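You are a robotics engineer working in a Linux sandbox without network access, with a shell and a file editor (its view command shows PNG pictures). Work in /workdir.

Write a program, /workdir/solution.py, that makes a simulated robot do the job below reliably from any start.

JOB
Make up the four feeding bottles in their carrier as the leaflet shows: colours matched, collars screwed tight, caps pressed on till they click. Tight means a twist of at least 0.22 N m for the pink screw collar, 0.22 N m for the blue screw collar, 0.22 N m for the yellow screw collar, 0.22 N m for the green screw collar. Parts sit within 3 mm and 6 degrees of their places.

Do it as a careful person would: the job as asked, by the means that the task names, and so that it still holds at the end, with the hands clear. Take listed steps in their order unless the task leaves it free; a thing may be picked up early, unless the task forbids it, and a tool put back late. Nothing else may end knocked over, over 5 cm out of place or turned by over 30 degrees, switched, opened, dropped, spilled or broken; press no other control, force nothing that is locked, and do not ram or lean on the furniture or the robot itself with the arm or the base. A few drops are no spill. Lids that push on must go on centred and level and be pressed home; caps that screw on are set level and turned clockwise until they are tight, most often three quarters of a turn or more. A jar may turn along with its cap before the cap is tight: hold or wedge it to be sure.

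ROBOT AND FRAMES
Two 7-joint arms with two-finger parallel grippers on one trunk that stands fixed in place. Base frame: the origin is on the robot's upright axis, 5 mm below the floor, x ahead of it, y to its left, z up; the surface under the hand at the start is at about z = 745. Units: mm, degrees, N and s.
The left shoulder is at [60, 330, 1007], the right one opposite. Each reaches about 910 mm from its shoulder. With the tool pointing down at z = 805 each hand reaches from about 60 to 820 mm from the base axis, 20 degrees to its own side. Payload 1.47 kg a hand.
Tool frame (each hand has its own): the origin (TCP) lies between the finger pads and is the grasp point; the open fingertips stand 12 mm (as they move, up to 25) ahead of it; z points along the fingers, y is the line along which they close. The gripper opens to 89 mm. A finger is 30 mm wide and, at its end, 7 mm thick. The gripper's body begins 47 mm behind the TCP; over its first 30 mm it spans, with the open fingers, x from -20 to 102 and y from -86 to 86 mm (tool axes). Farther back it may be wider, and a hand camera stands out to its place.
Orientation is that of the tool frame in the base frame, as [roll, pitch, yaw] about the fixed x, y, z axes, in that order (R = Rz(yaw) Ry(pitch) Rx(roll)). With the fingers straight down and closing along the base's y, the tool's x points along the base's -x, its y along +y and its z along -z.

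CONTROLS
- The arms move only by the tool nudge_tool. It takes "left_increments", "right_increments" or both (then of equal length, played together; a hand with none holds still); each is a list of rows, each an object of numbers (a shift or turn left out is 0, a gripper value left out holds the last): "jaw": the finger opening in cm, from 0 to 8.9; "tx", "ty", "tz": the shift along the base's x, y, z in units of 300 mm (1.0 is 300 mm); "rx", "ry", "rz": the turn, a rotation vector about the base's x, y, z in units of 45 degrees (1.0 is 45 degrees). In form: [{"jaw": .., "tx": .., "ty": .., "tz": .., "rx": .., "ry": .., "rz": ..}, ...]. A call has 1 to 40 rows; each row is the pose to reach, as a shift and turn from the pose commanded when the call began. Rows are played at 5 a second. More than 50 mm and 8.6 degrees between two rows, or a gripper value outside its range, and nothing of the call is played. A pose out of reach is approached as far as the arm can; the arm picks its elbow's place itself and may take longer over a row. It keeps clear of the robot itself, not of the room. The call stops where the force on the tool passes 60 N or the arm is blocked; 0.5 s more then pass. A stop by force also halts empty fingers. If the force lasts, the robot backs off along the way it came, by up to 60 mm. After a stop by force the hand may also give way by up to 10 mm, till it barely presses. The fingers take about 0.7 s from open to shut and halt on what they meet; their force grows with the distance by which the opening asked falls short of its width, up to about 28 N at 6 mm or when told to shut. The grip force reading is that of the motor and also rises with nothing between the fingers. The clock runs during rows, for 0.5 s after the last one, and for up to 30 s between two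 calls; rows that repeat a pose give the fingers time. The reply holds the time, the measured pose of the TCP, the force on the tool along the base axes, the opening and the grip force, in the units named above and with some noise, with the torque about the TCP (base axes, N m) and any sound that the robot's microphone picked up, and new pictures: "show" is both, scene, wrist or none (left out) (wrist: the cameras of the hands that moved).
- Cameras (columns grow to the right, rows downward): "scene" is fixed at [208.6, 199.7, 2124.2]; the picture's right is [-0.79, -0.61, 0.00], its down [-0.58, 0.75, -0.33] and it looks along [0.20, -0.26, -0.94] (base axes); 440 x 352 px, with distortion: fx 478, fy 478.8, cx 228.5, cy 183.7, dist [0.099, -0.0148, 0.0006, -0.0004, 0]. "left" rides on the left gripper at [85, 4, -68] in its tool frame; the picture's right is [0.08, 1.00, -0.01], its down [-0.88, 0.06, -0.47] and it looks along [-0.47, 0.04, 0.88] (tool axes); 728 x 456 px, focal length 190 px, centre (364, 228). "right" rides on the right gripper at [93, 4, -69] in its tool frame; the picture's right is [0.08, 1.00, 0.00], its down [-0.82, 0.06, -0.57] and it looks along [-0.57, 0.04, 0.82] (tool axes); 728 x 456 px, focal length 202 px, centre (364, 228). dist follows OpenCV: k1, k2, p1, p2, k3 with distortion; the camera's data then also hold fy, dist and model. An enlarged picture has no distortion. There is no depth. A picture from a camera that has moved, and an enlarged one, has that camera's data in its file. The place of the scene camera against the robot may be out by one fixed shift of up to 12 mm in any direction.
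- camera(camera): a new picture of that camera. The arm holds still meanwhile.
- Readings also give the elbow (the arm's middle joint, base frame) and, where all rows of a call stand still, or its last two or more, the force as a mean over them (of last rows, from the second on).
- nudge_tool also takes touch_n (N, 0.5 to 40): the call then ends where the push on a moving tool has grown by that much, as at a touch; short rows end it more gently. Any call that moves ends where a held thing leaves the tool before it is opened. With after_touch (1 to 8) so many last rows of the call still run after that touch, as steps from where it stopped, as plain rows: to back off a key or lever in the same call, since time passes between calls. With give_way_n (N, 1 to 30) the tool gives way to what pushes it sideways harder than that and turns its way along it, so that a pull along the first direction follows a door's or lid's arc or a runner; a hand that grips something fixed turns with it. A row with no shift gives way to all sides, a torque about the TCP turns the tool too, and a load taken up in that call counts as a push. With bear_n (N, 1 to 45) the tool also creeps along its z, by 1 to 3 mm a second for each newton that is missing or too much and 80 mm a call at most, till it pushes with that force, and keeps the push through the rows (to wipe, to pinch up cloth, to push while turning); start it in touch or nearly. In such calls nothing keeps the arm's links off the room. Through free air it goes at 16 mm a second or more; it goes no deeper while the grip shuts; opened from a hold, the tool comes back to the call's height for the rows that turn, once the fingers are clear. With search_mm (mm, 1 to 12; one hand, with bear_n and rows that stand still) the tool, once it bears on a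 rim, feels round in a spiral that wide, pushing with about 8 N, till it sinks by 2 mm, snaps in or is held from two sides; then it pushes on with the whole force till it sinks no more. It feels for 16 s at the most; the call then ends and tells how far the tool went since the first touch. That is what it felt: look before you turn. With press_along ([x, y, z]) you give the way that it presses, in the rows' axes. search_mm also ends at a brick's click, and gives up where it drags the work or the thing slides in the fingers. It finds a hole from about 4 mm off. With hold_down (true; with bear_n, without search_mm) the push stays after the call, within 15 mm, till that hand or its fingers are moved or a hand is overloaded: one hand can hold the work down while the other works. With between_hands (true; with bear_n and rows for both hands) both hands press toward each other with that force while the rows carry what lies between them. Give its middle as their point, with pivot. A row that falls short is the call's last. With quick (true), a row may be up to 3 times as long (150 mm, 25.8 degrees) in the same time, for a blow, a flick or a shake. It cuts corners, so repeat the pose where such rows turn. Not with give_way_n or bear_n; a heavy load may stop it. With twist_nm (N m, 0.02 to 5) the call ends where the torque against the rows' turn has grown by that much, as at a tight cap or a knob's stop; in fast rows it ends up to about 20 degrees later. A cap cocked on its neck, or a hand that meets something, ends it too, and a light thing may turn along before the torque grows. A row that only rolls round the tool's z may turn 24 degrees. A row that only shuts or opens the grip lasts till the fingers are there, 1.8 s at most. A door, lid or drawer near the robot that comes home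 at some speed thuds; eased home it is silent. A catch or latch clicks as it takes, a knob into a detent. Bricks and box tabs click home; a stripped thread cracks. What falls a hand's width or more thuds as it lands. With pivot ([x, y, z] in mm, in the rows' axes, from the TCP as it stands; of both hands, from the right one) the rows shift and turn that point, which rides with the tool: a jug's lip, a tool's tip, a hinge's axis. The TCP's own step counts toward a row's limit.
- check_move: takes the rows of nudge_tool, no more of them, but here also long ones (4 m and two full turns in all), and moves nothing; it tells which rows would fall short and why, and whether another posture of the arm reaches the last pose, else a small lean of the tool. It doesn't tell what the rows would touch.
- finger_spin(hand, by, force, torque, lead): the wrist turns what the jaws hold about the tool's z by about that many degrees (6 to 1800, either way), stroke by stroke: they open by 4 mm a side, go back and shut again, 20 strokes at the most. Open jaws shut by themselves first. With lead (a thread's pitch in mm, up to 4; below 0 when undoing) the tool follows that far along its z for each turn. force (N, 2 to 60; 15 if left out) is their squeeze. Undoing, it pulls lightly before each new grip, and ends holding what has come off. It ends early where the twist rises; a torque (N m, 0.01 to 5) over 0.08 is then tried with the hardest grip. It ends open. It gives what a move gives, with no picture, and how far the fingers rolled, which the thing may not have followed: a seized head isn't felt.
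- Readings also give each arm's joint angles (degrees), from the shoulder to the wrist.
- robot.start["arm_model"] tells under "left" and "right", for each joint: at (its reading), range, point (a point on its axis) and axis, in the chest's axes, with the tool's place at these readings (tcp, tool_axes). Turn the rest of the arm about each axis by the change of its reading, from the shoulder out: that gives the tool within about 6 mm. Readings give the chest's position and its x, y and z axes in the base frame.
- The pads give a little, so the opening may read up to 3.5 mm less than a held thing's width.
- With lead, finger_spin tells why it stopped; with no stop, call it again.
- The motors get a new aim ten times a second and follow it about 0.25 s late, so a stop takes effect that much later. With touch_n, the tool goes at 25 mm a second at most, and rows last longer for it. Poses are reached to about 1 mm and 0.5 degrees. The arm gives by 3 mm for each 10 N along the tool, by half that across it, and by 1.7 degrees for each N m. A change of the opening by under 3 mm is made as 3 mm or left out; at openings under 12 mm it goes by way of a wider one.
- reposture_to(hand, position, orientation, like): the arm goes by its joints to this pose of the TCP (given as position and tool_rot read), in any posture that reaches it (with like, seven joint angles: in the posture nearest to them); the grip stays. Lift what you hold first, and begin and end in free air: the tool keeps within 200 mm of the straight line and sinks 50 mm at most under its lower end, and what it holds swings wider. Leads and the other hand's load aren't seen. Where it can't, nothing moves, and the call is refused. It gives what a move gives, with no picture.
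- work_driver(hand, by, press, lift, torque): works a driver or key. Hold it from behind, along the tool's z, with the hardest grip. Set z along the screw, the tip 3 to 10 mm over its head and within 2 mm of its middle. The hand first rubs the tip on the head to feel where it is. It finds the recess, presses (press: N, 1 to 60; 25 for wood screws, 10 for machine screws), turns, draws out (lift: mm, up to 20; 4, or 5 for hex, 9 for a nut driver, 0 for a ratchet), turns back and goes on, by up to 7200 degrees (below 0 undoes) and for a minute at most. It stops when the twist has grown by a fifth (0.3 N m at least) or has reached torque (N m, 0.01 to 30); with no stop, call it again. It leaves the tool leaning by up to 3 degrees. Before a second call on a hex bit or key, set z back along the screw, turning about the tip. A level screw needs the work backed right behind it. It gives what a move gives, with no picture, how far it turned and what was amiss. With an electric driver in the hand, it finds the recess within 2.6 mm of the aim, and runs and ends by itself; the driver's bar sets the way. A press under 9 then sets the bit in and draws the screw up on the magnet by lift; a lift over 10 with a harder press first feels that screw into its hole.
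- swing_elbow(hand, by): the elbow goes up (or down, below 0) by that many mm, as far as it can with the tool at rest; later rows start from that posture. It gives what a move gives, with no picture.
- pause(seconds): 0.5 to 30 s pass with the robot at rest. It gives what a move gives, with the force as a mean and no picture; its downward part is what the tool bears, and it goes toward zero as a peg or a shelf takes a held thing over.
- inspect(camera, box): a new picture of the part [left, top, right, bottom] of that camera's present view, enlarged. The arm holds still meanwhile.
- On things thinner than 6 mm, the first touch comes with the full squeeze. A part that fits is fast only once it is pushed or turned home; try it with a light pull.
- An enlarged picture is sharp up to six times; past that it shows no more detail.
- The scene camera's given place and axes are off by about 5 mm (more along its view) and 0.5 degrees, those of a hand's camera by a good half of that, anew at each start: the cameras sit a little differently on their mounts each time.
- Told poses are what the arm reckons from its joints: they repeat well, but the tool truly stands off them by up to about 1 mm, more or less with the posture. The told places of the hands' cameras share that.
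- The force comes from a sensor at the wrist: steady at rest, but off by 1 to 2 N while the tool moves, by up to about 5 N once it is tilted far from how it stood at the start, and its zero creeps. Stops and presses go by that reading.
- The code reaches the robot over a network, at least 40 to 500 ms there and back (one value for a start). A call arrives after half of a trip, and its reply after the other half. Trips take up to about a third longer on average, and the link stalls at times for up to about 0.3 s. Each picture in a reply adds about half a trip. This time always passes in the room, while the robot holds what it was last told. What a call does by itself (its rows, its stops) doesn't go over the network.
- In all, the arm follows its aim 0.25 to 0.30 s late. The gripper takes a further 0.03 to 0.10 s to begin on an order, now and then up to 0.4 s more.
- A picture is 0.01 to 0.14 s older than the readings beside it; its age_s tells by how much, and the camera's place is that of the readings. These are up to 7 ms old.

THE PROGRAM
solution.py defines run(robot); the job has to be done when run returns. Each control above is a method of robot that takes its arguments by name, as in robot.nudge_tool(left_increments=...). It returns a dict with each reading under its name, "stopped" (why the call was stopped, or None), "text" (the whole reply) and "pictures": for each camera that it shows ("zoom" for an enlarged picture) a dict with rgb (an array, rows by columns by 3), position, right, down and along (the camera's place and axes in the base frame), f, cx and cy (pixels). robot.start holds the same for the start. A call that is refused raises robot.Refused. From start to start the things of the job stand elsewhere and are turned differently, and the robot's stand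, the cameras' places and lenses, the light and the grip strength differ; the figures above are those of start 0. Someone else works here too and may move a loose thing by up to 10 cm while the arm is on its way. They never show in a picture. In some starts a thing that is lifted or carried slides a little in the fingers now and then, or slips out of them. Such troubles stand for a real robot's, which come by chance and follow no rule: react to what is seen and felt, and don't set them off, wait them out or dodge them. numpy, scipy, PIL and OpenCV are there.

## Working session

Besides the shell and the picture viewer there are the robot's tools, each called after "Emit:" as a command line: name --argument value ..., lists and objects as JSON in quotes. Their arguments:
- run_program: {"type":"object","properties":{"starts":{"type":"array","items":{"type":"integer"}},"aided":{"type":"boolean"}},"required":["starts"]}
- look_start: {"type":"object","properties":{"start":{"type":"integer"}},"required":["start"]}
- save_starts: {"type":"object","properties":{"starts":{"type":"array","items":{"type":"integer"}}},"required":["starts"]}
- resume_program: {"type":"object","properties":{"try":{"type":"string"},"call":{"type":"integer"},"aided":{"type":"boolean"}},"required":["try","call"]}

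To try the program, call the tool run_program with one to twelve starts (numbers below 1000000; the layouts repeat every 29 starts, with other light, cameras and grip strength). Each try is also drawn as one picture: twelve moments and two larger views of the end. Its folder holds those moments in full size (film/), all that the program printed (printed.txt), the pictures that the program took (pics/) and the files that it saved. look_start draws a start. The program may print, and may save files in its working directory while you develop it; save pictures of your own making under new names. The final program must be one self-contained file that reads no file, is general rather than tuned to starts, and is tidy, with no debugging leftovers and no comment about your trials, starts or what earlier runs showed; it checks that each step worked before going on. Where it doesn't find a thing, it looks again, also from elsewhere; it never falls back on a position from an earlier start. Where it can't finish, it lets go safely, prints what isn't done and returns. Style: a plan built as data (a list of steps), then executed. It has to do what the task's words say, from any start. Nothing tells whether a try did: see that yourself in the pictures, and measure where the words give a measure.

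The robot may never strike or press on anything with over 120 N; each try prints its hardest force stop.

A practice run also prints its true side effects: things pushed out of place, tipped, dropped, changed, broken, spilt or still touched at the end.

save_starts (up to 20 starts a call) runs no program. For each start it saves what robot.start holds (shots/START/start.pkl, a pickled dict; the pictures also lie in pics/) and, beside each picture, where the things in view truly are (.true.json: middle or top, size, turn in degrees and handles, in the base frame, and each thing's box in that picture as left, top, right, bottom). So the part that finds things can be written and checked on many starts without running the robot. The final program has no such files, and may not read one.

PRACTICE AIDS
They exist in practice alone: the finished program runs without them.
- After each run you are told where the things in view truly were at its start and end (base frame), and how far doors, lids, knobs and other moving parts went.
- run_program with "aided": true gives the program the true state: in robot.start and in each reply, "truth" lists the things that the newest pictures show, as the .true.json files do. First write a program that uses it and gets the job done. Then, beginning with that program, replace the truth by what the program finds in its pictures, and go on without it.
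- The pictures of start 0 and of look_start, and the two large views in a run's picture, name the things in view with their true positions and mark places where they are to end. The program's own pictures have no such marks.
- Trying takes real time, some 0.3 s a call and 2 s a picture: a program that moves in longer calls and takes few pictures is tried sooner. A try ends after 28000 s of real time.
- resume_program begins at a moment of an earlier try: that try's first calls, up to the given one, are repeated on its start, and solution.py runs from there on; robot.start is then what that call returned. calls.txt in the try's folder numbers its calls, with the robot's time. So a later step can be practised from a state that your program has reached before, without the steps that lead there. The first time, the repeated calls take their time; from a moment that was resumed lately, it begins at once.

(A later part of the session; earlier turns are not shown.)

View /workdir/pics/a.png

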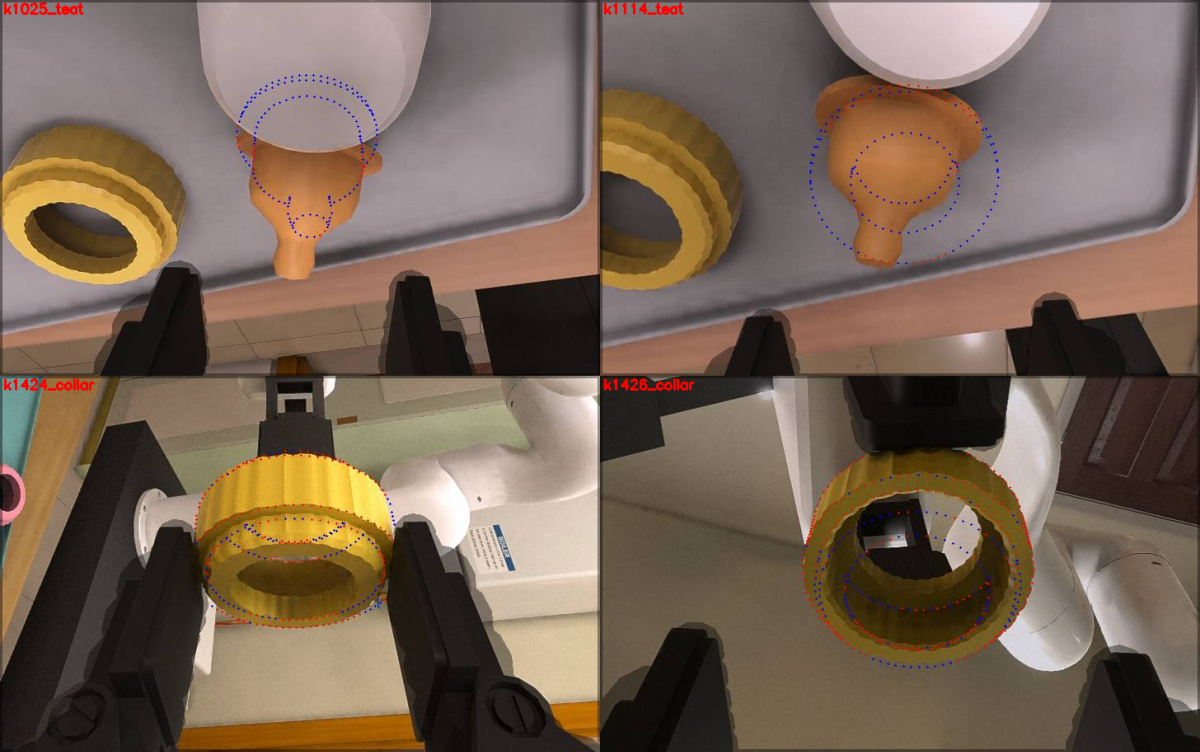

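```bash
cd /workdir && wc -l dev/src/*.py && cat dev/src/g_job.py
```

```text
    71 dev/src/a_head.py
   149 dev/src/b_parts.py
   339 dev/src/c_vision.py
   111 dev/src/d_kin.py
   158 dev/src/e_scene.py
   403 dev/src/f_hand.py
   715 dev/src/g_job.py
  1946 total

# ---------------------------------------------------------------- the job

TABLE_GUESS = 740
STATIONS = ((360, 140), (600, 140), (600, 420), (360, 420))
TIGHT, FIRM = 0.3, 0.5      # twists: the least that is accepted, and what is aimed for
PRESS = 50                  # the hardest push on a cap


class Job(Arms):
    """The steps of the job. Each one checks its own result and raises Trouble if it is not good."""

    def __init__(self, robot):
        super().__init__(robot)
        self.unfolded = self.oriented = False
        self.surveys, self.positioned = 0, None
        self.fast, self.tries, self.holds = {COLLAR: [], CAP: []}, Counter(), []
        self.troubles, self.taken, self.random = [], [], np.random.default_rng(0)

    def whim(self):
        """A random cost that grows with each failure, so that the next try differs from the last."""
        return 0.5 * len(self.troubles) * self.random.random()

    def staleness(self, stance):
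        """The added cost of a way to take a part that is like ways which have failed again and again."""
        alike = [old for old in self.taken if old.hand is stance.hand and angle(old.grip.part.axis, stance.grip.part.axis) < 15]
        return self.whim() + 2 * len(alike[1:])

    # ---- finding things

    def unfold(self):
        """Bring both arms into an elbow-up posture, with the cameras on the far side of the hands."""
        for hand in sorted(self.hands, key=lambda hand: -hand.sign * hand.p[1]):
            p = hand.chain.points[0] + [390, 0, 45]
            hand.go(p, pace=45)
            hand.reposture(p, outward(hand, p, 0), Chain.EASY)
        self.unfolded = True

    def survey(self):
        """Pictures of the whole table top, from somewhat different places each time."""
        shift = np.array([(0, 0), (50, 45), (-20, -35), (75, -10)][self.surveys % 4])
        self.surveys += 1
        views = []
        for hand in sorted(self.hands, key=lambda hand: hand.sign * hand.p[1]):
            for x, y in STATIONS + shift:
                R = outward(hand, hand.chain.points[0] + X, 25)
                self.travel(hand, np.array([x, y * hand.sign, TABLE_GUESS + 260.0]), R, jaw=89)
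                views.append(hand.zoom((108, 0, 620, 320), np.vstack([h.body() for h in self.hands])))
            self.park(hand)
        return views

    def get_bearings(self):
        """Find the carrier, calibrate both cameras on it, feel its height, and then find everything else."""
        self.scene = None
        views = self.survey()
        carrier, view = spot_carrier(views[:2] + views[4:6], TABLE_GUESS, (0.9, 0.95, 1, 1.05, 1.1))
        carrier, close, plate = carrier.refit([view], (3, 3, 0.01), 3, 0.03), {}, None
        if carrier.match < 0.4:
            raise Trouble("the carrier was not found")
        for hand in self.hands:
            self.park(self.other(hand))
            close[hand] = [self.view_carrier(hand, carrier, *pose) for pose in ((-90, 175), (0, 270), (90, 175))]
            carrier = calibrate(hand.lens, close[hand], carrier, plate)
            plate = carrier.centre[2] + PLATE * carrier.size
            view = close[hand][1]
            white = np.median(view.read(view.rgb, view.pixels(np.r_[carrier.centre[:2], plate] + circle(15, 3) * 15)), 0)
            hand.lens.gain = white.mean() / white
        self.map_scene(views, carrier, [BOTTLE])
        felt = {}
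        for hand in self.hands[::-1]:
            felt[hand] = self.touch_plate(hand)
            seen = carrier.refit([self.view_carrier(hand, carrier, 0, 175)], (3, 3, 2), 1)
            if seen.match < 0.45 or abs(felt[hand] - plate) > 9.5:
                raise Trouble("the carrier is not where it was seen")
        size = None
        for _ in range(2):
            found = [calibrate(hand.lens, close[hand], carrier, felt[hand], size) for hand in self.hands]
            size = (found[0].size + found[1].size) / 2
            [log("calibrated", h.side, h.lens.error, c.centre, c.yaw, "%.3f" % c.size, felt[h]) for h, c in zip(self.hands, found)]  #dev
        self.map_scene(views, Carrier((found[0].centre + found[1].centre) / 2, found[0].yaw, size), SEATS)
        self.oriented = True

    def map_scene(self, views, carrier, kinds):
        scene = Scene(carrier)
        scene.find_fixtures(views)
        scene.name_pockets(views)
        scene.take_stock(views, kinds)
        self.scene = scene

    def view_carrier(self, hand, carrier, spin, rise, margin=50):
        far = length((carrier.centre - hand.chain.points[0])[:2])
        R = outward(hand, carrier.centre, np.clip((far - 620) / 6, 0, 35))
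        self.travel(hand, carrier.centre + R[:, 2] / R[2, 2] * rise, R @ turn(Z, spin), jaw=89)
        return self.look(hand, [ring.middle for ring in carrier.rings()], margin)

    def touch_plate(self, hand):
        """The height of the carrier's plate, felt between its rings."""
        spot = Part(POST, self.scene.carrier.centre + Z * (PLATE + 3 - height(POST)) * self.scene.size, Z, self.scene.size)
        stance = self.best(self.stances(hand, spot, pokes(spot, height(POST))), "touch the carrier")
        self.park(self.other(hand))
        self.travel(hand, stance.p + Z * 130, stance.R, stance.q, jaw=stance.grip.width)
        hand.go(stance.p + Z * 45)
        left = hand.feel(stance.p - Z * 15, stance.R, gently=22)
        self.lift(hand, 100)
        return spot.head[2] - 15 + left

    def look_again(self):
        """Find the carrier and the loose parts afresh."""
        views, scene = self.survey(), self.scene
        guesses = [scene.carrier, spot_carrier(views[:2] + views[4:6], scene.table, [scene.size])[0]]
        fits = []
        for guess in guesses:
            trial = copy(scene)
            trial.move_carrier(guess)
            near = sorted(views, key=lambda view: -view.trust(guess.centre))[:3]
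            fits.append(trial.carrier.refit(near, (4, 4, 0.1), 2, cover=trial.stacked()))
        log("carrier again", *[(c.centre, c.yaw, c.match) for c in fits])  #dev
        scene.move_carrier(max(fits, key=lambda carrier: carrier.match))
        scene.find_fixtures(views)
        hand = min(self.hands, key=lambda hand: length(hand.p - scene.carrier.centre))
        scene.take_stock(views + [self.view_carrier(hand, scene.carrier, spin, 235, 110) for spin in (-70, 70)], SEATS)

    def sight_stack(self, view, colour, cover=()):
        """Bring the places of the carrier and of one pocket's stack up to date from a close picture."""
        scene = self.scene
        carrier = scene.carrier.refit([view], (2, 2, 0.2), 1, cover=[*cover, *scene.stacked()])
        log("carrier", carrier.centre, "%.1f %.2f" % (carrier.yaw, carrier.match))  #dev
        if carrier.match > 0.4:
            scene.move_carrier(carrier)
        stack = scene.stacks[colour] or [scene.ring(colour)]
        cover = [*cover, *scene.stacked(but=colour), *(r for r in scene.carrier.rings() if scene.stacks[colour])]
        stack = fit([view], lambda v: [part.moved(v) for part in stack], (1.5, 1.5, 0.01), cover)
        if not shows([view], stack[-1]):
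            if scene.stacks[colour] and colour not in self.fast.get(stack[-1].kind, ()):
                scene.stacks[colour].pop()
            raise Trouble(f"the {colour} pocket is not as it was left")
        if scene.stacks[colour]:
            scene.stacks[colour] = stack
        else:
            scene.move_carrier(replace(scene.carrier, centre=scene.carrier.centre + stack[0].foot - scene.ring(colour).foot))

    # ---- choosing

    def best(self, stances, purpose):
        if not stances:
            raise Trouble(f"no hand can {purpose}")
        return min(stances, key=lambda s: s.cost + s.grip.cost + self.whim())

    def placings(self, hand, choices, kind, colour):
        """Stances that set a part on its seat, for those grips that leave its foot free."""
        choices = [grip for grip in choices if grip.proud < DROP and grip.part.axis[2] < -0.2]
        return self.stances(hand, self.scene.seat(kind, colour), choices, self.scene.stacks[colour])

    def choose(self, kind, pockets):
        """The part to take next, the stance to take it in, and its pocket.

        A part that sits badly in the carrier comes first, then those that have fallen over, then far pockets.
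        """
        pockets = sorted(pockets, key=lambda colour: -self.scene.ring(colour).foot[0])
        parts = [part for part in self.scene.loose if part.kind is kind]
        parts = [part for part in parts if self.scene.on_carrier(part.middle)] or parts
        rounds = [([part], pockets) for part in parts if part.fallen] + [(parts, [colour]) for colour in pockets]
        model = Part(kind, 0 * Z, Z, self.scene.size)
        choices = grips(model) + end_grips(model)

        @lru_cache(None)
        def placing_costs(hand, colour):
            return {s.grip: s.cost for s in self.placings(hand, choices, kind, colour)[::-1]}

        for candidates, colours in rounds:
            options = []
            for part, hand in product(candidates, self.hands):
                matching = [colour for colour in colours if own_colour(kind, colour) == part.colour]
                usable = [grip for grip in choices if part.fallen or (grip.part.axis[2] < -0.6 and grip.proud < DROP)]
                for stance, colour in product(self.stances(hand, part, usable, self.under(part)) if matching else (), matching):
                    cost = placing_costs(hand, colour).get(stance.grip, np.inf)
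                    if part.fallen:
                        passed_on = placing_costs(self.other(hand), colour)
                        cost = min([cost] + [3.5 + grip.cost + c for grip, c in passed_on.items() if stance.grip.proud > 10])
                    options.append((cost + stance.cost + stance.grip.cost + self.staleness(stance), part, stance, colour))
            options = [option for option in options if option[0] < np.inf]
            if options:
                log("choice", *[(o[0], o[1].foot, o[1].tilt, o[2].hand.side, angle(o[2].grip.part.axis, -Z), o[2].grip.width, o[2].spin, o[2].cost, o[3]) for o in [min(options, key=lambda option: option[0])]][0])  #dev
                return min(options, key=lambda option: option[0])[1:]
        return None

    def under(self, part):
        """The stack that a part is perched on, if any."""
        return [p for p in self.scene.stacked() if length((p.foot - part.middle)[:2]) < 20]

    # ---- taking and placing

    @staticmethod
    def grasp(hand, part, grip):
        hand.shut_on(grip)
        hand.held = replace(grip, part=part.carried(-hand.p @ hand.R, hand.R.T))

    def pick(self, part, stance):
        """Look at a loose part from close by, take it and lift it."""
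        hand, scene = stance.hand, self.scene
        self.park(self.other(hand))
        others = [p for p in scene.loose if p is not part]
        cover = [p for p in others + scene.stacked() if length(p.foot - part.foot) < 160]
        for _ in range(3):
            self.hover(stance, part.at(part.kind.core[1]), jaw=stance.grip.width + SPARE)
            view = self.look(hand, [part.foot, part.head], 42)
            seen = plainer(*(refit([view], part, *spread, cover) for spread in (((3, 3, 2.5), 5), ((6, 6, 5), 12))))
            if part.tilt < 8 and part.foot[2] < scene.floor(part.foot) + 2:
                standing = replace(part, foot=np.r_[part.foot[:2], scene.floor(part.foot)])
                seen = plainer(refit([view], standing, (3, 3, 0.7), 1.5, cover), seen)
            if not shows([view], seen):
                scene.doubted.append(part)
                raise Trouble(f"the {part.kind.name} is not where it was seen")
            part = scene.grounded(seen)
            scene.loose = others + [part]
            same = self.stances(hand, part, [stance.grip], self.under(part))
            if not same:
                raise Rethink(f"the {part.kind.name} needs another grip")
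            alike = [s for s in same if angle(s.R.T, stance.R.T).max() < 25]
            stance = self.best(alike or same, f"take the {part.kind.name}")
            if alike:
                break
        left = self.lower(hand, stance.p, stance.R, -stance.R[:, 2] if part.fallen else Z, gently=5)
        if left > 2.5:
            raise Trouble(f"the fingers met something beside the {part.kind.name}")
        self.grasp(hand, part, stance.grip)
        scene.loose = others
        self.lift(hand, 85)

    def sight_load(self, hand):
        """Measure how a part really sits in the fingers; tells whether it is seen there."""
        def posed(v):
            spin = Rot.from_rotvec([v[4], v[3], 0], degrees=True).as_matrix()
            pivot = Z * (fingertip(hand.opening) - 6)
            return [hand.held.part.carried(pivot - spin @ pivot + v[:3], spin).carried(hand.p, hand.R)]

        view = hand.load_view(self.look(hand, [hand.load.foot, hand.load.head], 40))
        fits = [fit([view], posed, spread)[0] for spread in ((1.5, 0.6, 1.0, 2, 0.7), (4, 0.6, 5, 8, 1))]
        seen = plainer(*fits)
        log("load", (seen.middle - hand.load.middle) @ hand.R, "lean %.1f" % angle(seen.axis, hand.load.axis), "%.2f %.2f" % (fits[0].match, fits[1].match))  #dev
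        if shown := shows([view], seen, 0.55):
            hand.held = replace(hand.held, part=seen.carried(-hand.p @ hand.R, hand.R.T))
        return shown

    def hand_over(self, giver, colour):
        """Pass a part to the other hand, in a grip from which that one can set it in place."""
        taker, part = self.other(giver), giver.load
        placing = {s.grip: s.cost for s in self.placings(taker, grips(part), part.kind, colour)[::-1]}
        meeting, options = np.array([470, 0, self.scene.table + 290]), []
        for axis in leaning(*grid([50, 70, 90, 110], 90 * taker.sign + np.array([-25, 0, 25])).T):
            shown = replace(part, axis=axis, foot=meeting - axis * height(part.kind) / 2)
            takes = self.stances(taker, shown, list(placing), aloft=True)[:60]
            for give in self.stances(giver, shown, [giver.held], aloft=True)[:16:2] if takes else ():
                apart = np.min([gap_between(np.array([take.balls(back, 4) for take in takes]), give.balls(0, 4))
                                for back in (0, 15, 40)], 0)
                options += [(give.cost + take.cost + take.grip.cost + placing[take.grip] + 3 * np.exp(-gap / 4), give, take)
                            for take, gap in zip(takes, apart) if gap > 2.5]
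        if not options:
            self.put_back(giver)
            raise Rethink(f"the {part.kind.name} had to be laid down for another grip")
        _, give, take = min(options, key=lambda option: option[0])
        log("handover", give.p, give.R[:, 2], take.p, take.R[:, 2], np.degrees(give.q), np.degrees(take.q))  #dev
< truncated lines 272-450 >
...n
        holder, middle = hold.hand, stroke[len(stroke) // 2]
        turner, grip = middle.hand, middle.grip
        log("twist", colour, plan[0], holder.side, hold.R[:, 2], hold.p, np.degrees(hold.q), "turner tilt", angle(grip.part.axis, -Z), len(stroke))  #dev
        self.holds.append(hold)
        self.park(turner)
        self.travel(holder, hold.p + Z * 125, hold.R, hold.q, jaw=hold.grip.width + SPARE + 2)
        if self.lower(holder, hold.p, hold.R, gently=0, touch=6) > 3:
            raise Trouble(f"the hand met something beside the {colour} bottle")
        holder.shut_on(hold.grip, loaded=True)
        collar = scene.stacks[colour][-1]
        self.hover(middle, collar.head, jaw=grip.width + SPARE, slant=15)
        view = self.look(turner, collar.middle, 50)
        collar = plainer(*(refit([view], collar, *spread, scene.stacks[colour][:-1]) for spread in (((2, 2, 1), 1), ((3, 3, 4), 6))))
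        if not shows([view], collar):
            raise Trouble(f"the {colour} collar is not seen on its bottle")
        collar = replace(collar, foot=collar.middle - Z * length(collar.middle - collar.foot), axis=Z)
        if self.lower(turner, *grip.pose(collar, middle.R[:, 1]), gently=0) > 2.5:
            raise Trouble(f"the fingers met something beside the {colour} collar")
        twist = self.wind(holder, stroke, collar)
        scene.stacks[colour][-1] = scene.seat(COLLAR, colour).moved(Z * (TIGHT_SEAT - SEATS[COLLAR]) * scene.size)
        self.lift(turner, 45)
        holder.back_off()
        proud = self.check_top(middle, colour).foot[2] - scene.stacks[colour][-1].foot[2]
        log("screwed", colour, "twist %.2f" % twist)  #dev
        self.park(turner)
        self.lift(holder, 125)
        if twist < TIGHT or proud > 3.5:
            raise Trouble(f"the {colour} collar does not screw down tight")
        self.fast[COLLAR].append(colour)

    @staticmethod
    def wind(holder, stroke, collar):
        """Turn a collar clockwise, stroke by stroke, until it is firm; returns the twist that the holder felt."""
        turner, grip, sweep = stroke[0].hand, stroke[0].grip, 10 * (len(stroke) - 1)

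        def pose(done):
            return grip.pose(collar.moved(-Z * LEAD * (wound + done) / 360), turn(Z, -done) @ stroke[0].R[:, 1])

        def felt():
            """The twists about the collar's axis that the two hands feel."""
            holder.note(turner.reply)
            return np.array([sign * (hand.torque + np.cross(hand.p - collar.foot, hand.force) / 1000)[2]
                             for hand, sign in ((turner, 1), (holder, -1))])

        def finished():
            return max(twists) >= FIRM or sum(np.greater(twists, TIGHT)) > 12 or sum(np.greater(twists, 0.1)) > 50

        wound, done, twists = 0.0, sweep / 2, [0.0]
        while wound < 1100 and not finished():
            back = turner.play(paced([turner.aim] + [pose(a) for a in np.linspace(done, 0, 12)], 20))
            begun = done = 0.0 if back else angle(turner.R[:, 1], stroke[0].R[:, 1])
            slack = felt()
            turner.shut_on(grip, loaded=True)
            while done < sweep - 2 and not finished() and not turner.fell_short():
                if twists[-1] < 0.1:
                    free = turner.play([pose(a) for a in np.arange(sweep, done, -4)[::-1]], loaded=True, twist_nm=0.1)
                    done = max(done, angle(turner.R[:, 1], stroke[0].R[:, 1]))
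                    if free or turner.fell_short():
                        break
                done += 2
                turner.go(*pose(done), loaded=True)
                twists.append((felt() - slack).min())
                log("   snug %.0f twist %.2f %.2f" % (wound + done, *(felt() - slack)), turner.force)  #dev
            log("   stroke %.0f twist %.2f %.2f" % (wound + done, *(felt() - slack)), turner.force, turner.opening)  #dev
            turner.set_jaw(grip.width + 8, loaded=True)
            wound += done - begun
            if done - begun < 15:
                break
        return max(twists)

    # ---- capping

    def press(self, colour):
        """Push a cap home with the fingertips."""
        cap = self.scene.stacks[colour][-1]
        stances = [replace(stance, cost=stance.cost + length(hand.p - cap.foot) / 500) for hand in self.hands
                   for stance in self.stances(hand, cap, pokes(cap, height(CAP)), self.scene.stacks[colour])]
        stance = self.best(stances, f"press the {colour} bottle's cap")
        hand = stance.hand
        self.park(self.other(hand))
        self.travel(hand, stance.p + Z * 25, stance.R, stance.q, jaw=stance.grip.width)
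        slack, clicks = hand.force[2], hand.clicks
        left = hand.feel(stance.p - Z * 5, stance.R, gently=15) - 5
        log("press from %.1f" % left, hand.side, angle(stance.R[:, 2], -Z))  #dev
        if not -3.5 < left < 11:
            raise Trouble(f"the cap of the {colour} bottle is not felt where it should be")
        self.bear_down(hand, stance, slack, clicks)
        hand.play(paced([hand.aim, (stance.p + Z * 5, stance.R)], 8), loaded=True)
        self.lift(hand, 25)
        self.check_top(stance, colour)
        if hand.clicks == clicks:
            raise Rethink(f"the cap of the {colour} bottle did not click")
        self.fast[CAP].append(colour)

    @staticmethod
    def bear_down(hand, stance, slack, clicks):
        """Push down till a click. The first steps show how the arm gives, and the full push makes up for that."""
        touched, drift = np.r_[stance.p[:2], hand.p[2]], np.zeros(3)
        for _ in range(10):
            off = (touched - hand.p) * [1, 1, 0]
            drift += 0.3 * off
            hand.play([(hand.aim[0] + 0.7 * off + drift - Z * 3.5, stance.R @ hand.R.T @ hand.aim[1])], loaded=True)
            push = hand.force[2] - slack
            log("   push", hand.p - stance.p, hand.force)  #dev
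            if hand.clicks > clicks or hand.p[2] < stance.p[2] - 8:
                return
            if push > 18:
                touched[2], more = hand.p[2], 1.2 * PRESS / push
                spin = Rot.from_rotvec(more * Rot.from_matrix(hand.aim[1] @ hand.R.T).as_rotvec()).as_matrix()
                hand.go(touched + more * (hand.aim[0] - hand.p), spin @ stance.R, pace=2.5, loaded=True, touch_n=float(PRESS - push))
                log("   pushed", hand.p - stance.p, hand.reply["stopped"])  #dev
                return

    # ---- the carrier

    def workable(self, carrier):
        """Whether both hands could get at every bottle, with the carrier at a place."""
        scene = self.scene
        self.scene = copy(scene)
        self.scene.move_carrier(carrier)
        self.scene.loose = [part for part in scene.loose if part.kind in (COLLAR, CAP)]
        self.scene.stacks = {c: [self.scene.seat(kind, c) for kind in (BOTTLE, TEAT, COLLAR)] for c in COLOURS}
        far_first = sorted(set(COLOURS) - set(self.fast[COLLAR]), key=lambda colour: -self.scene.ring(colour).foot[0])
        good = all((plan := self.plan_twist(colour)) and len(plan[2]) > 5 and plan[0] < 7 for colour in far_first)
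        self.scene = scene
        return good

    def free_places(self):
        """Places that the carrier can be slid to in a straight line, with how far each is."""
        scene, start = self.scene, self.scene.carrier
        low = np.vstack([scene.fixtures(), *(part.cloud()[::5] for part in scene.loose)])
        low = low[(low[:, 2] < scene.table + 60) & (length(low - start.centre) < 330)]
        table = Delaunay(scene.fixtures()[::3, :2])
        sides, places = np.multiply(CARRIER, scene.size), []
        for x, y, yaw in grid(np.arange(-160, 61, 10), np.arange(-100, 101, 10), np.arange(-24, 25, 6)):
            shift = np.array([x, y, 0])
            if table.find_simplex((start.centre + shift - X * 60)[:2]) >= 0 and not any(
                    within(low, start.centre + shift * k, start.yaw + yaw * k, sides + 14 * k).any() for k in (1, 0.75, 0.5, 0.25)):
                places.append((length(shift), replace(start, centre=start.centre + shift, yaw=start.yaw + yaw)))
        return places

    def carrier_is_positioned(self):
        unmoved = self.positioned and length(self.positioned.centre - self.scene.carrier.centre) < 15
        return unmoved or len(self.fast[COLLAR]) == 4

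    def position_carrier(self):
        """Slide the carrier nearer, no farther than needed, if both hands could not get at every bottle."""
        def stretch(carrier):
            reach = max(length((ring.foot - hand.chain.points[0])[:2]) for ring in carrier.rings() for hand in self.hands)
            return abs(reach - 680) + abs((carrier.yaw + 45) % 90 - 45)

        places = self.free_places()
        goals = [min(near, key=stretch) for limit in (42, 70, 100, 170) if (near := [c for far, c in places if far <= limit])]
        goal = next((goal for goal in [self.scene.carrier, *goals] if self.workable(goal)), self.scene.carrier)
        if goal is self.scene.carrier:
            self.positioned = goal
            return
        log("slide", self.scene.carrier, goal)  #dev
        moved, options = copy(self.scene), []
        moved.move_carrier(goal)
        for hand, colour in product(self.hands, COLOURS):
            ring = self.scene.ring(colour)
            for stance in self.stances(hand, ring, grips(ring), self.scene.stacks[colour])[:20]:
                p, R = stance.grip.pose(moved.ring(colour), turn(Z, goal.yaw - self.scene.carrier.yaw) @ stance.R[:, 1])
                options.append((stance.cost + stance.grip.cost, colour, stance, paced([(stance.p, stance.R), (p, R)], 10, 2)))
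        bystanders = cKDTree(np.vstack([self.scene.fixtures(), *(part.cloud() for part in self.scene.loose)]))
        for _, colour, stance, path in sorted(options, key=lambda option: option[0]):
            hand, ring = stance.hand, self.scene.ring(colour)
            if gaps(bystanders, hand.balls(*map(np.array, zip(*path)), opening=stance.grip.width + SPARE)).min() > 6:
                self.park(self.other(hand))
                self.hover(stance, ring.head, jaw=stance.grip.width + SPARE)
                self.sight_stack(self.look(hand, ring.middle, 70), colour)
                if self.lower(hand, *stance.grip.pose(self.scene.ring(colour), stance.R[:, 1])) > 3:
                    raise Trouble("the fingers met something beside the carrier's ring")
                hand.shut_on(stance.grip)
                slid = hand.play(path, touch_n=12)
                hand.set_jaw(stance.grip.width + SPARE)
                self.lift(hand, 60)
                if not slid:
                    raise Trouble("the carrier did not slide")
                self.scene = moved
                self.look_again()
                self.positioned = goal
                return
        raise Trouble("no hand can slide the carrier")

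    # ---- steps and their retries

    def lacking(self, kind):
        """The pockets whose stacks have no part of a kind yet."""
        return [colour for colour, stack in self.scene.stacks.items() if len(stack) <= list(SEATS).index(kind)]

    def add_fastened(self, kind, fasten):
        """Fasten a collar or cap that is on its seat, or else set the next one there."""
        loose = [colour for colour in COLOURS if colour not in self.lacking(kind) + self.fast[kind]]
        colour = min(loose, key=lambda colour: self.tries[kind, colour], default=None)
        if colour and (self.tries[kind, colour] < 2 or not self.lacking(kind)):
            self.tries[kind, colour] += 1
            fasten(self, colour)
        else:
            self.add(kind)

    def stand_clear(self):
        """Set down whatever is held, let go, and take both hands out of the way, the upper one first."""
        for hand in sorted(self.hands, key=lambda hand: (bool(hand.held), -hand.p[2])):
            if hand.held:
                self.put_back(hand)
            if hand.squeeze > 4:
                hand.back_off()
            if hand.p[2] < TABLE_GUESS + 200:
                self.lift(hand, 60)
            self.park(hand)

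    def attempt(self, step):
        """Make one move toward a step's goal. After trouble, stand clear and look again first."""
        try:
            if self.troubles and not isinstance(self.troubles[-1], Rethink):
                self.stand_clear()
                if self.oriented:
                    self.look_again()
                self.troubles[-1] = Rethink()
            else:
                mark(self, step, len(self.troubles))  #dev
                step.action(self, *step.arguments)
                self.troubles, self.taken = [], []
        except (Trouble, self.hands[0].robot.Refused) as trouble:
            self.troubles.append(trouble)
            print(f"{step.title}: {trouble}")
            log("TROUBLE", step.title, trouble)  #dev

    def finish(self):
        for _ in range(3):
            try:
                return self.stand_clear()
            except (Trouble, self.hands[0].robot.Refused) as trouble:
                print(f"take the hands clear: {trouble}")

    def left_to_do(self):
        if not self.scene:
            return ["the carrier and the parts were not found"]
        lacks = {colour: [f"no {kind.name}" for kind in list(SEATS)[len(stack):]]
                 + ["not screwed tight"] * (colour not in self.fast[COLLAR]) + ["not clicked shut"] * (colour not in self.fast[CAP])
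                 for colour, stack in self.scene.stacks.items()}
        return [f"the {colour} pocket ({', '.join(items)})" for colour, items in lacks.items() if items]


@dataclass(frozen=True)
class Step:
    title: str
    done: object            # tells from a job whether the step's goal holds
    action: object          # a method of Job that brings the goal nearer
    arguments: tuple = ()


PLAN = [Step("unfold the arms", lambda job: job.unfolded, Job.unfold),
        Step("find the carrier and the parts", lambda job: job.oriented, Job.get_bearings),
        Step("have the carrier within reach", Job.carrier_is_positioned, Job.position_carrier),
        Step("stand the bottles in their pockets", lambda job: not job.lacking(BOTTLE), Job.add, (BOTTLE,)),
        Step("put in the vent tubes", lambda job: not job.lacking(TUBE), Job.add, (TUBE,)),
        Step("put on the teats", lambda job: not job.lacking(TEAT), Job.add, (TEAT,)),
        Step("screw on the collars", lambda job: len(job.fast[COLLAR]) == 4, Job.add_fastened, (COLLAR, Job.screw)),
        Step("press on the caps", lambda job: len(job.fast[CAP]) == 4, Job.add_fastened, (CAP, Job.press))]
MOST_MOVES, MOST_TROUBLES = 90, 6


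def run(robot):
    job = Job(robot)
    for _ in range(MOST_MOVES):
        step = next((step for step in PLAN if not step.done(job)), None)
        if not step or len(job.troubles) >= MOST_TROUBLES:
            break
        job.attempt(step)
    job.finish()
    print("\n".join(f"Not done: {item}" for item in job.left_to_do()) or "All four bottles are made up.")
```

```bash
cd /workdir && cat dev/src/a_head.py dev/src/b_parts.py
```

```text
"""Make up four feeding bottles in their carrier.

The hand cameras find the parts by matching the outlines of their known shapes. The parts are then
stacked in the leaflet's order; one hand holds each bottle while the other screws its collar tight,
and each cap is pressed until it clicks. Lengths are in mm, forces in N, twists in N m.
"""
from collections import Counter
from copy import copy
from dataclasses import dataclass, field, replace
from functools import cached_property, lru_cache
from itertools import permutations, product

import cv2
import numpy as np
from scipy.optimize import least_squares, linear_sum_assignment
from scipy.spatial import Delaunay, cKDTree
from scipy.spatial.transform import Rotation as Rot, Slerp

X, Y, Z = np.eye(3)


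class Trouble(Exception):
    """A step did not work out."""


class Rethink(Trouble):
    """A step did not work out, but how things stand is known: it can be planned anew without a survey."""


# ---------------------------------------------------------------- geometry

def unit(v):
    v = np.asarray(v, float)
    return v / np.maximum(np.linalg.norm(v, axis=-1, keepdims=True), 1e-9)


def length(v):
    return np.linalg.norm(v, axis=-1)


def turn(axis, degrees):
    """Rotation matrix (or a stack of them) about an axis."""
    return Rot.from_rotvec(np.multiply.outer(np.radians(degrees), unit(axis))).as_matrix()


def angle(a, b):
    return np.degrees(np.arccos(np.clip(np.sum(unit(a) * unit(b), -1), -1, 1)))


def frame(z, y=(0.01, 1.0, 0.001)):
    """Axes (as columns) with the given z, and a y as near as can be to the given one."""
    x = unit(np.cross(y, z))
    return np.stack([x, np.cross(z, x), z], -1)


def leaning(tilt, heading):
    """Unit vectors that lean from the vertical by tilt toward heading (degrees)."""
    tilt, heading = np.broadcast_arrays(np.radians(tilt), np.radians(heading))
    return np.stack([np.sin(tilt) * np.cos(heading), np.sin(tilt) * np.sin(heading), np.cos(tilt)], -1)


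def along_line(corners, step):
    """Points at most a step apart along a line through the corners."""
    corners = np.asarray(corners, float)
    runs = [np.linspace(a, b, int(length(b - a) / step) + 1, endpoint=False) for a, b in zip(corners, corners[1:])]
    return np.vstack(runs + [corners[-1:]])


def grid(*axes):
    return np.stack(np.meshgrid(*axes, indexing="ij"), -1).reshape(-1, len(axes)).astype(float)


# ---------------------------------------------------------------- the parts

@dataclass(frozen=True)
class Kind:
    """A round part at its nominal size, with z measured from its foot."""
    name: str
    profile: tuple          # (radius, z) round its opaque cross-section, going up on the outside
    core: tuple             # (radius, z) of a circle that shows its colour from any side
    tilts: tuple = ()       # the tilts at which it can lie when it is not upright
    clear: tuple = ()       # (radius, z) up the outside of a see-through portion


BOTTLE = Kind("bottle", ((25.1, 0), (27.35, 2.5), (27.35, 46), (26.3, 46), (24.8, 4)), (26.5, 23), (90, 180),
              ((26.3, 46), (26.4, 85.5), (21.7, 94.5), (21.5, 110), (18.8, 110), (18.8, 100)))
TUBE = Kind("tube", ((0, 0), (3.9, 0), (3.9, 56), (15.5, 56), (17.7, 58.5), (17.7, 61.6), (21.1, 61.6), (21.1, 63.8),
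                     (10.9, 63.8), (10.9, 73.5), (9.1, 75.8), (0, 75.8)), (11, 63), (75, 86, 112, 135, 157, 180))
TEAT = Kind("teat", ((12, 0), (20.6, 0), (21.1, 3), (15.8, 3), (15.8, 16.2), (12, 20), (6, 25), (5.3, 27.5),
                     (5.9, 32.6), (4.5, 37.6), (0, 37.6), (0, 20), (12, 15)), (10, 8), (113, 180))
COLLAR = Kind("collar", ((22.7, 0), (27.3, 0), (27.3, 16), (23.7, 16), (23.7, 21.3), (22.4, 23.1),
                         (16.5, 23.1), (16.6, 22.4), (22.7, 20)), (23, 16), (90, 180))
CAP = Kind("cap", ((24.6, 0), (26.75, 0), (26.75, 17), (21.8, 37), (18.8, 41), (0, 41), (0, 39), (18, 39), (24.6, 17)),
           (14, 22), (90, 107, 180))
RING = Kind("ring", ((28.3, 0), (32.4, 0), (32.4, 25.5), (28.3, 24)), (30.3, 20))
POST = Kind("post", ((4.4, 0), (8, 0), (8, 30), (4.4, 30)), (7, 15))

HUES = {"pink": 340, "blue": 212, "green": 102, "yellow": 45, "latex": 33, "teal": 186}
COLOURS = ("pink", "blue", "green", "yellow")
PLATE, PITCH, TRAY_FLOOR, TRAY_RIM = 10, 46, 4, 12
CARRIER, TRAY, POSTS = (180, 180), (288, 269), ((102, 0), (34, -42))
LEAFLET, LEAFLET_LEAN = (400, 290), 27
SEATS = {BOTTLE: 0, TUBE: 48.2, TEAT: 112, COLLAR: 104, CAP: 115}      # feet above the bottle's foot
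TIGHT_SEAT, LEAD = 99, 4.0                                             # of the collar and its thread


@dataclass(eq=False)
class Part:
    kind: Kind
    foot: np.ndarray
    axis: np.ndarray
    size: float
    colour: str = None
    match: float = 0.0      # the share of its outline that the latest pictures showed

    def at(self, z):
        """The point of its axis at a nominal height above its foot."""
        return self.foot + self.axis * z * self.size

    @property
    def middle(self):
        return self.at(height(self.kind) / 2)

    @property
    def head(self):
        return self.at(height(self.kind))

    @property
    def tilt(self):
        return angle(self.axis, Z)

    @property
    def fallen(self):
        return self.tilt > 20

    def cloud(self):
        return self.foot + skin(self.kind) * self.size @ frame(self.axis).T

    def moved(self, shift, lean=(0, 0)):
        """A copy shifted, and leant about its middle by two angles in degrees."""
        axis = unit(frame(self.axis) @ [*np.radians(lean), 1])
        return replace(self, foot=self.middle + shift - axis * length(self.middle - self.foot), axis=axis)

    def carried(self, p, R):
        """A copy turned by R and then shifted by p."""
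        return replace(self, foot=p + R @ self.foot, axis=R @ self.axis)

    def hides(self, points, eye):
        """Which points this part hides from an eye."""
        axes = frame(self.axis) / self.size
        return hidden(self.kind, (points - self.foot) @ axes, (eye - self.foot) @ axes)


def height(kind):
    return max(z for _, z in kind.profile + kind.clear)


def rest_height(kind, tilt):
    """Nominal height of a part's foot above the floor that it lies on at a tilt."""
    return -min(z * np.cos(np.radians(tilt)) - r * np.sin(np.radians(tilt)) for r, z in kind.profile + kind.clear)


def circle(radius, step):
    return leaning(90, np.linspace(0, 360, int(2 * np.pi * radius / step) + 1, endpoint=False))


@lru_cache(None)
def skin(kind):
    return np.vstack([circle(r, 3) * r + Z * z for line in (kind.profile, kind.clear) if line
                      for r, z in along_line(line, 3)])


@lru_cache(None)
def section(kind):
    """The opaque cross-section as a mask at four cells a millimetre, indexed by z and radius."""
    mask = np.zeros((500, 160), np.uint8)
    cv2.fillPoly(mask, [np.int32(np.round(np.array(kind.profile) * 4 + [0, 4]))], 1)
    return cv2.erode(mask, np.ones((3, 3))) > 0


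def hidden(kind, points, eye):
    """Which points lie behind a part as seen from an eye, all in the part's own frame."""
    rays = points[:, None] + unit(eye - points)[:, None] * np.arange(1, 130, 1.2)[:, None]
    z = np.clip(rays[..., 2] * 4 + 4.5, 0, 499).astype(int)
    r = np.minimum(np.hypot(rays[..., 0], rays[..., 1]) * 4 + 0.5, 159).astype(int)
    return section(kind)[z, r].any(1)


def outline(kind, eye):
    """Points and tangents of the rims and flanks that show to an eye at (x, 0, z) in the part's frame."""
    points, tangents = [], []
    for line in (kind.profile + kind.profile[:2], kind.clear):
        line = np.reshape(line, (-1, 2))
        for before, (r, z), after in zip(line, line[1:], line[2:]):
            runs = unit([(r, z) - before, after - (r, z)])
            ring = circle(r, 2)
            facing = np.outer(ring[:, 0] * eye[0] - r, runs[:, 1]) - runs[:, 0] * (eye[2] - z) > 0
            shows = facing.any(1) & (r > 0) & ((angle(*runs) > 50) | ~facing.all(1))
            points.append(ring[shows] * r + Z * z)
            tangents.append(np.cross(Z, ring[shows]))
            graze = (r + runs[0, 0] * (eye[2] - z) / (runs[0, 1] + 1e-9)) / (eye[0] + 1e-9)
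            for side in (1, -1) if abs(graze) < 0.97 else ():
                plane = np.array([[graze, side * np.sqrt(1 - graze ** 2), 0], Z])
                points.append(along_line([before, (r, z)], 1.5)[1:-1] @ plane)
                tangents.append(np.tile(runs[0] @ plane, (len(points[-1]), 1)))
    points, tangents = np.vstack(points), np.vstack(tangents)
    shown = ~hidden(kind, points, np.asarray(eye, float))
    return points[shown], tangents[shown]


@lru_cache(None)
def outlines(kind):
    """Forty outline points and tangents for every five degrees between the part's axis and the eye."""
    table = []
    for eye in leaning(np.arange(2.5, 185, 5), 0) * 350 + Z * height(kind) / 2:
        points, tangents = outline(kind, np.abs(eye) * [1, 0, np.sign(eye[2])])
        picks = np.linspace(0, len(points) - 1, 40).astype(int)
        table.append((points[picks], tangents[picks]))
    return np.float32(table)
```

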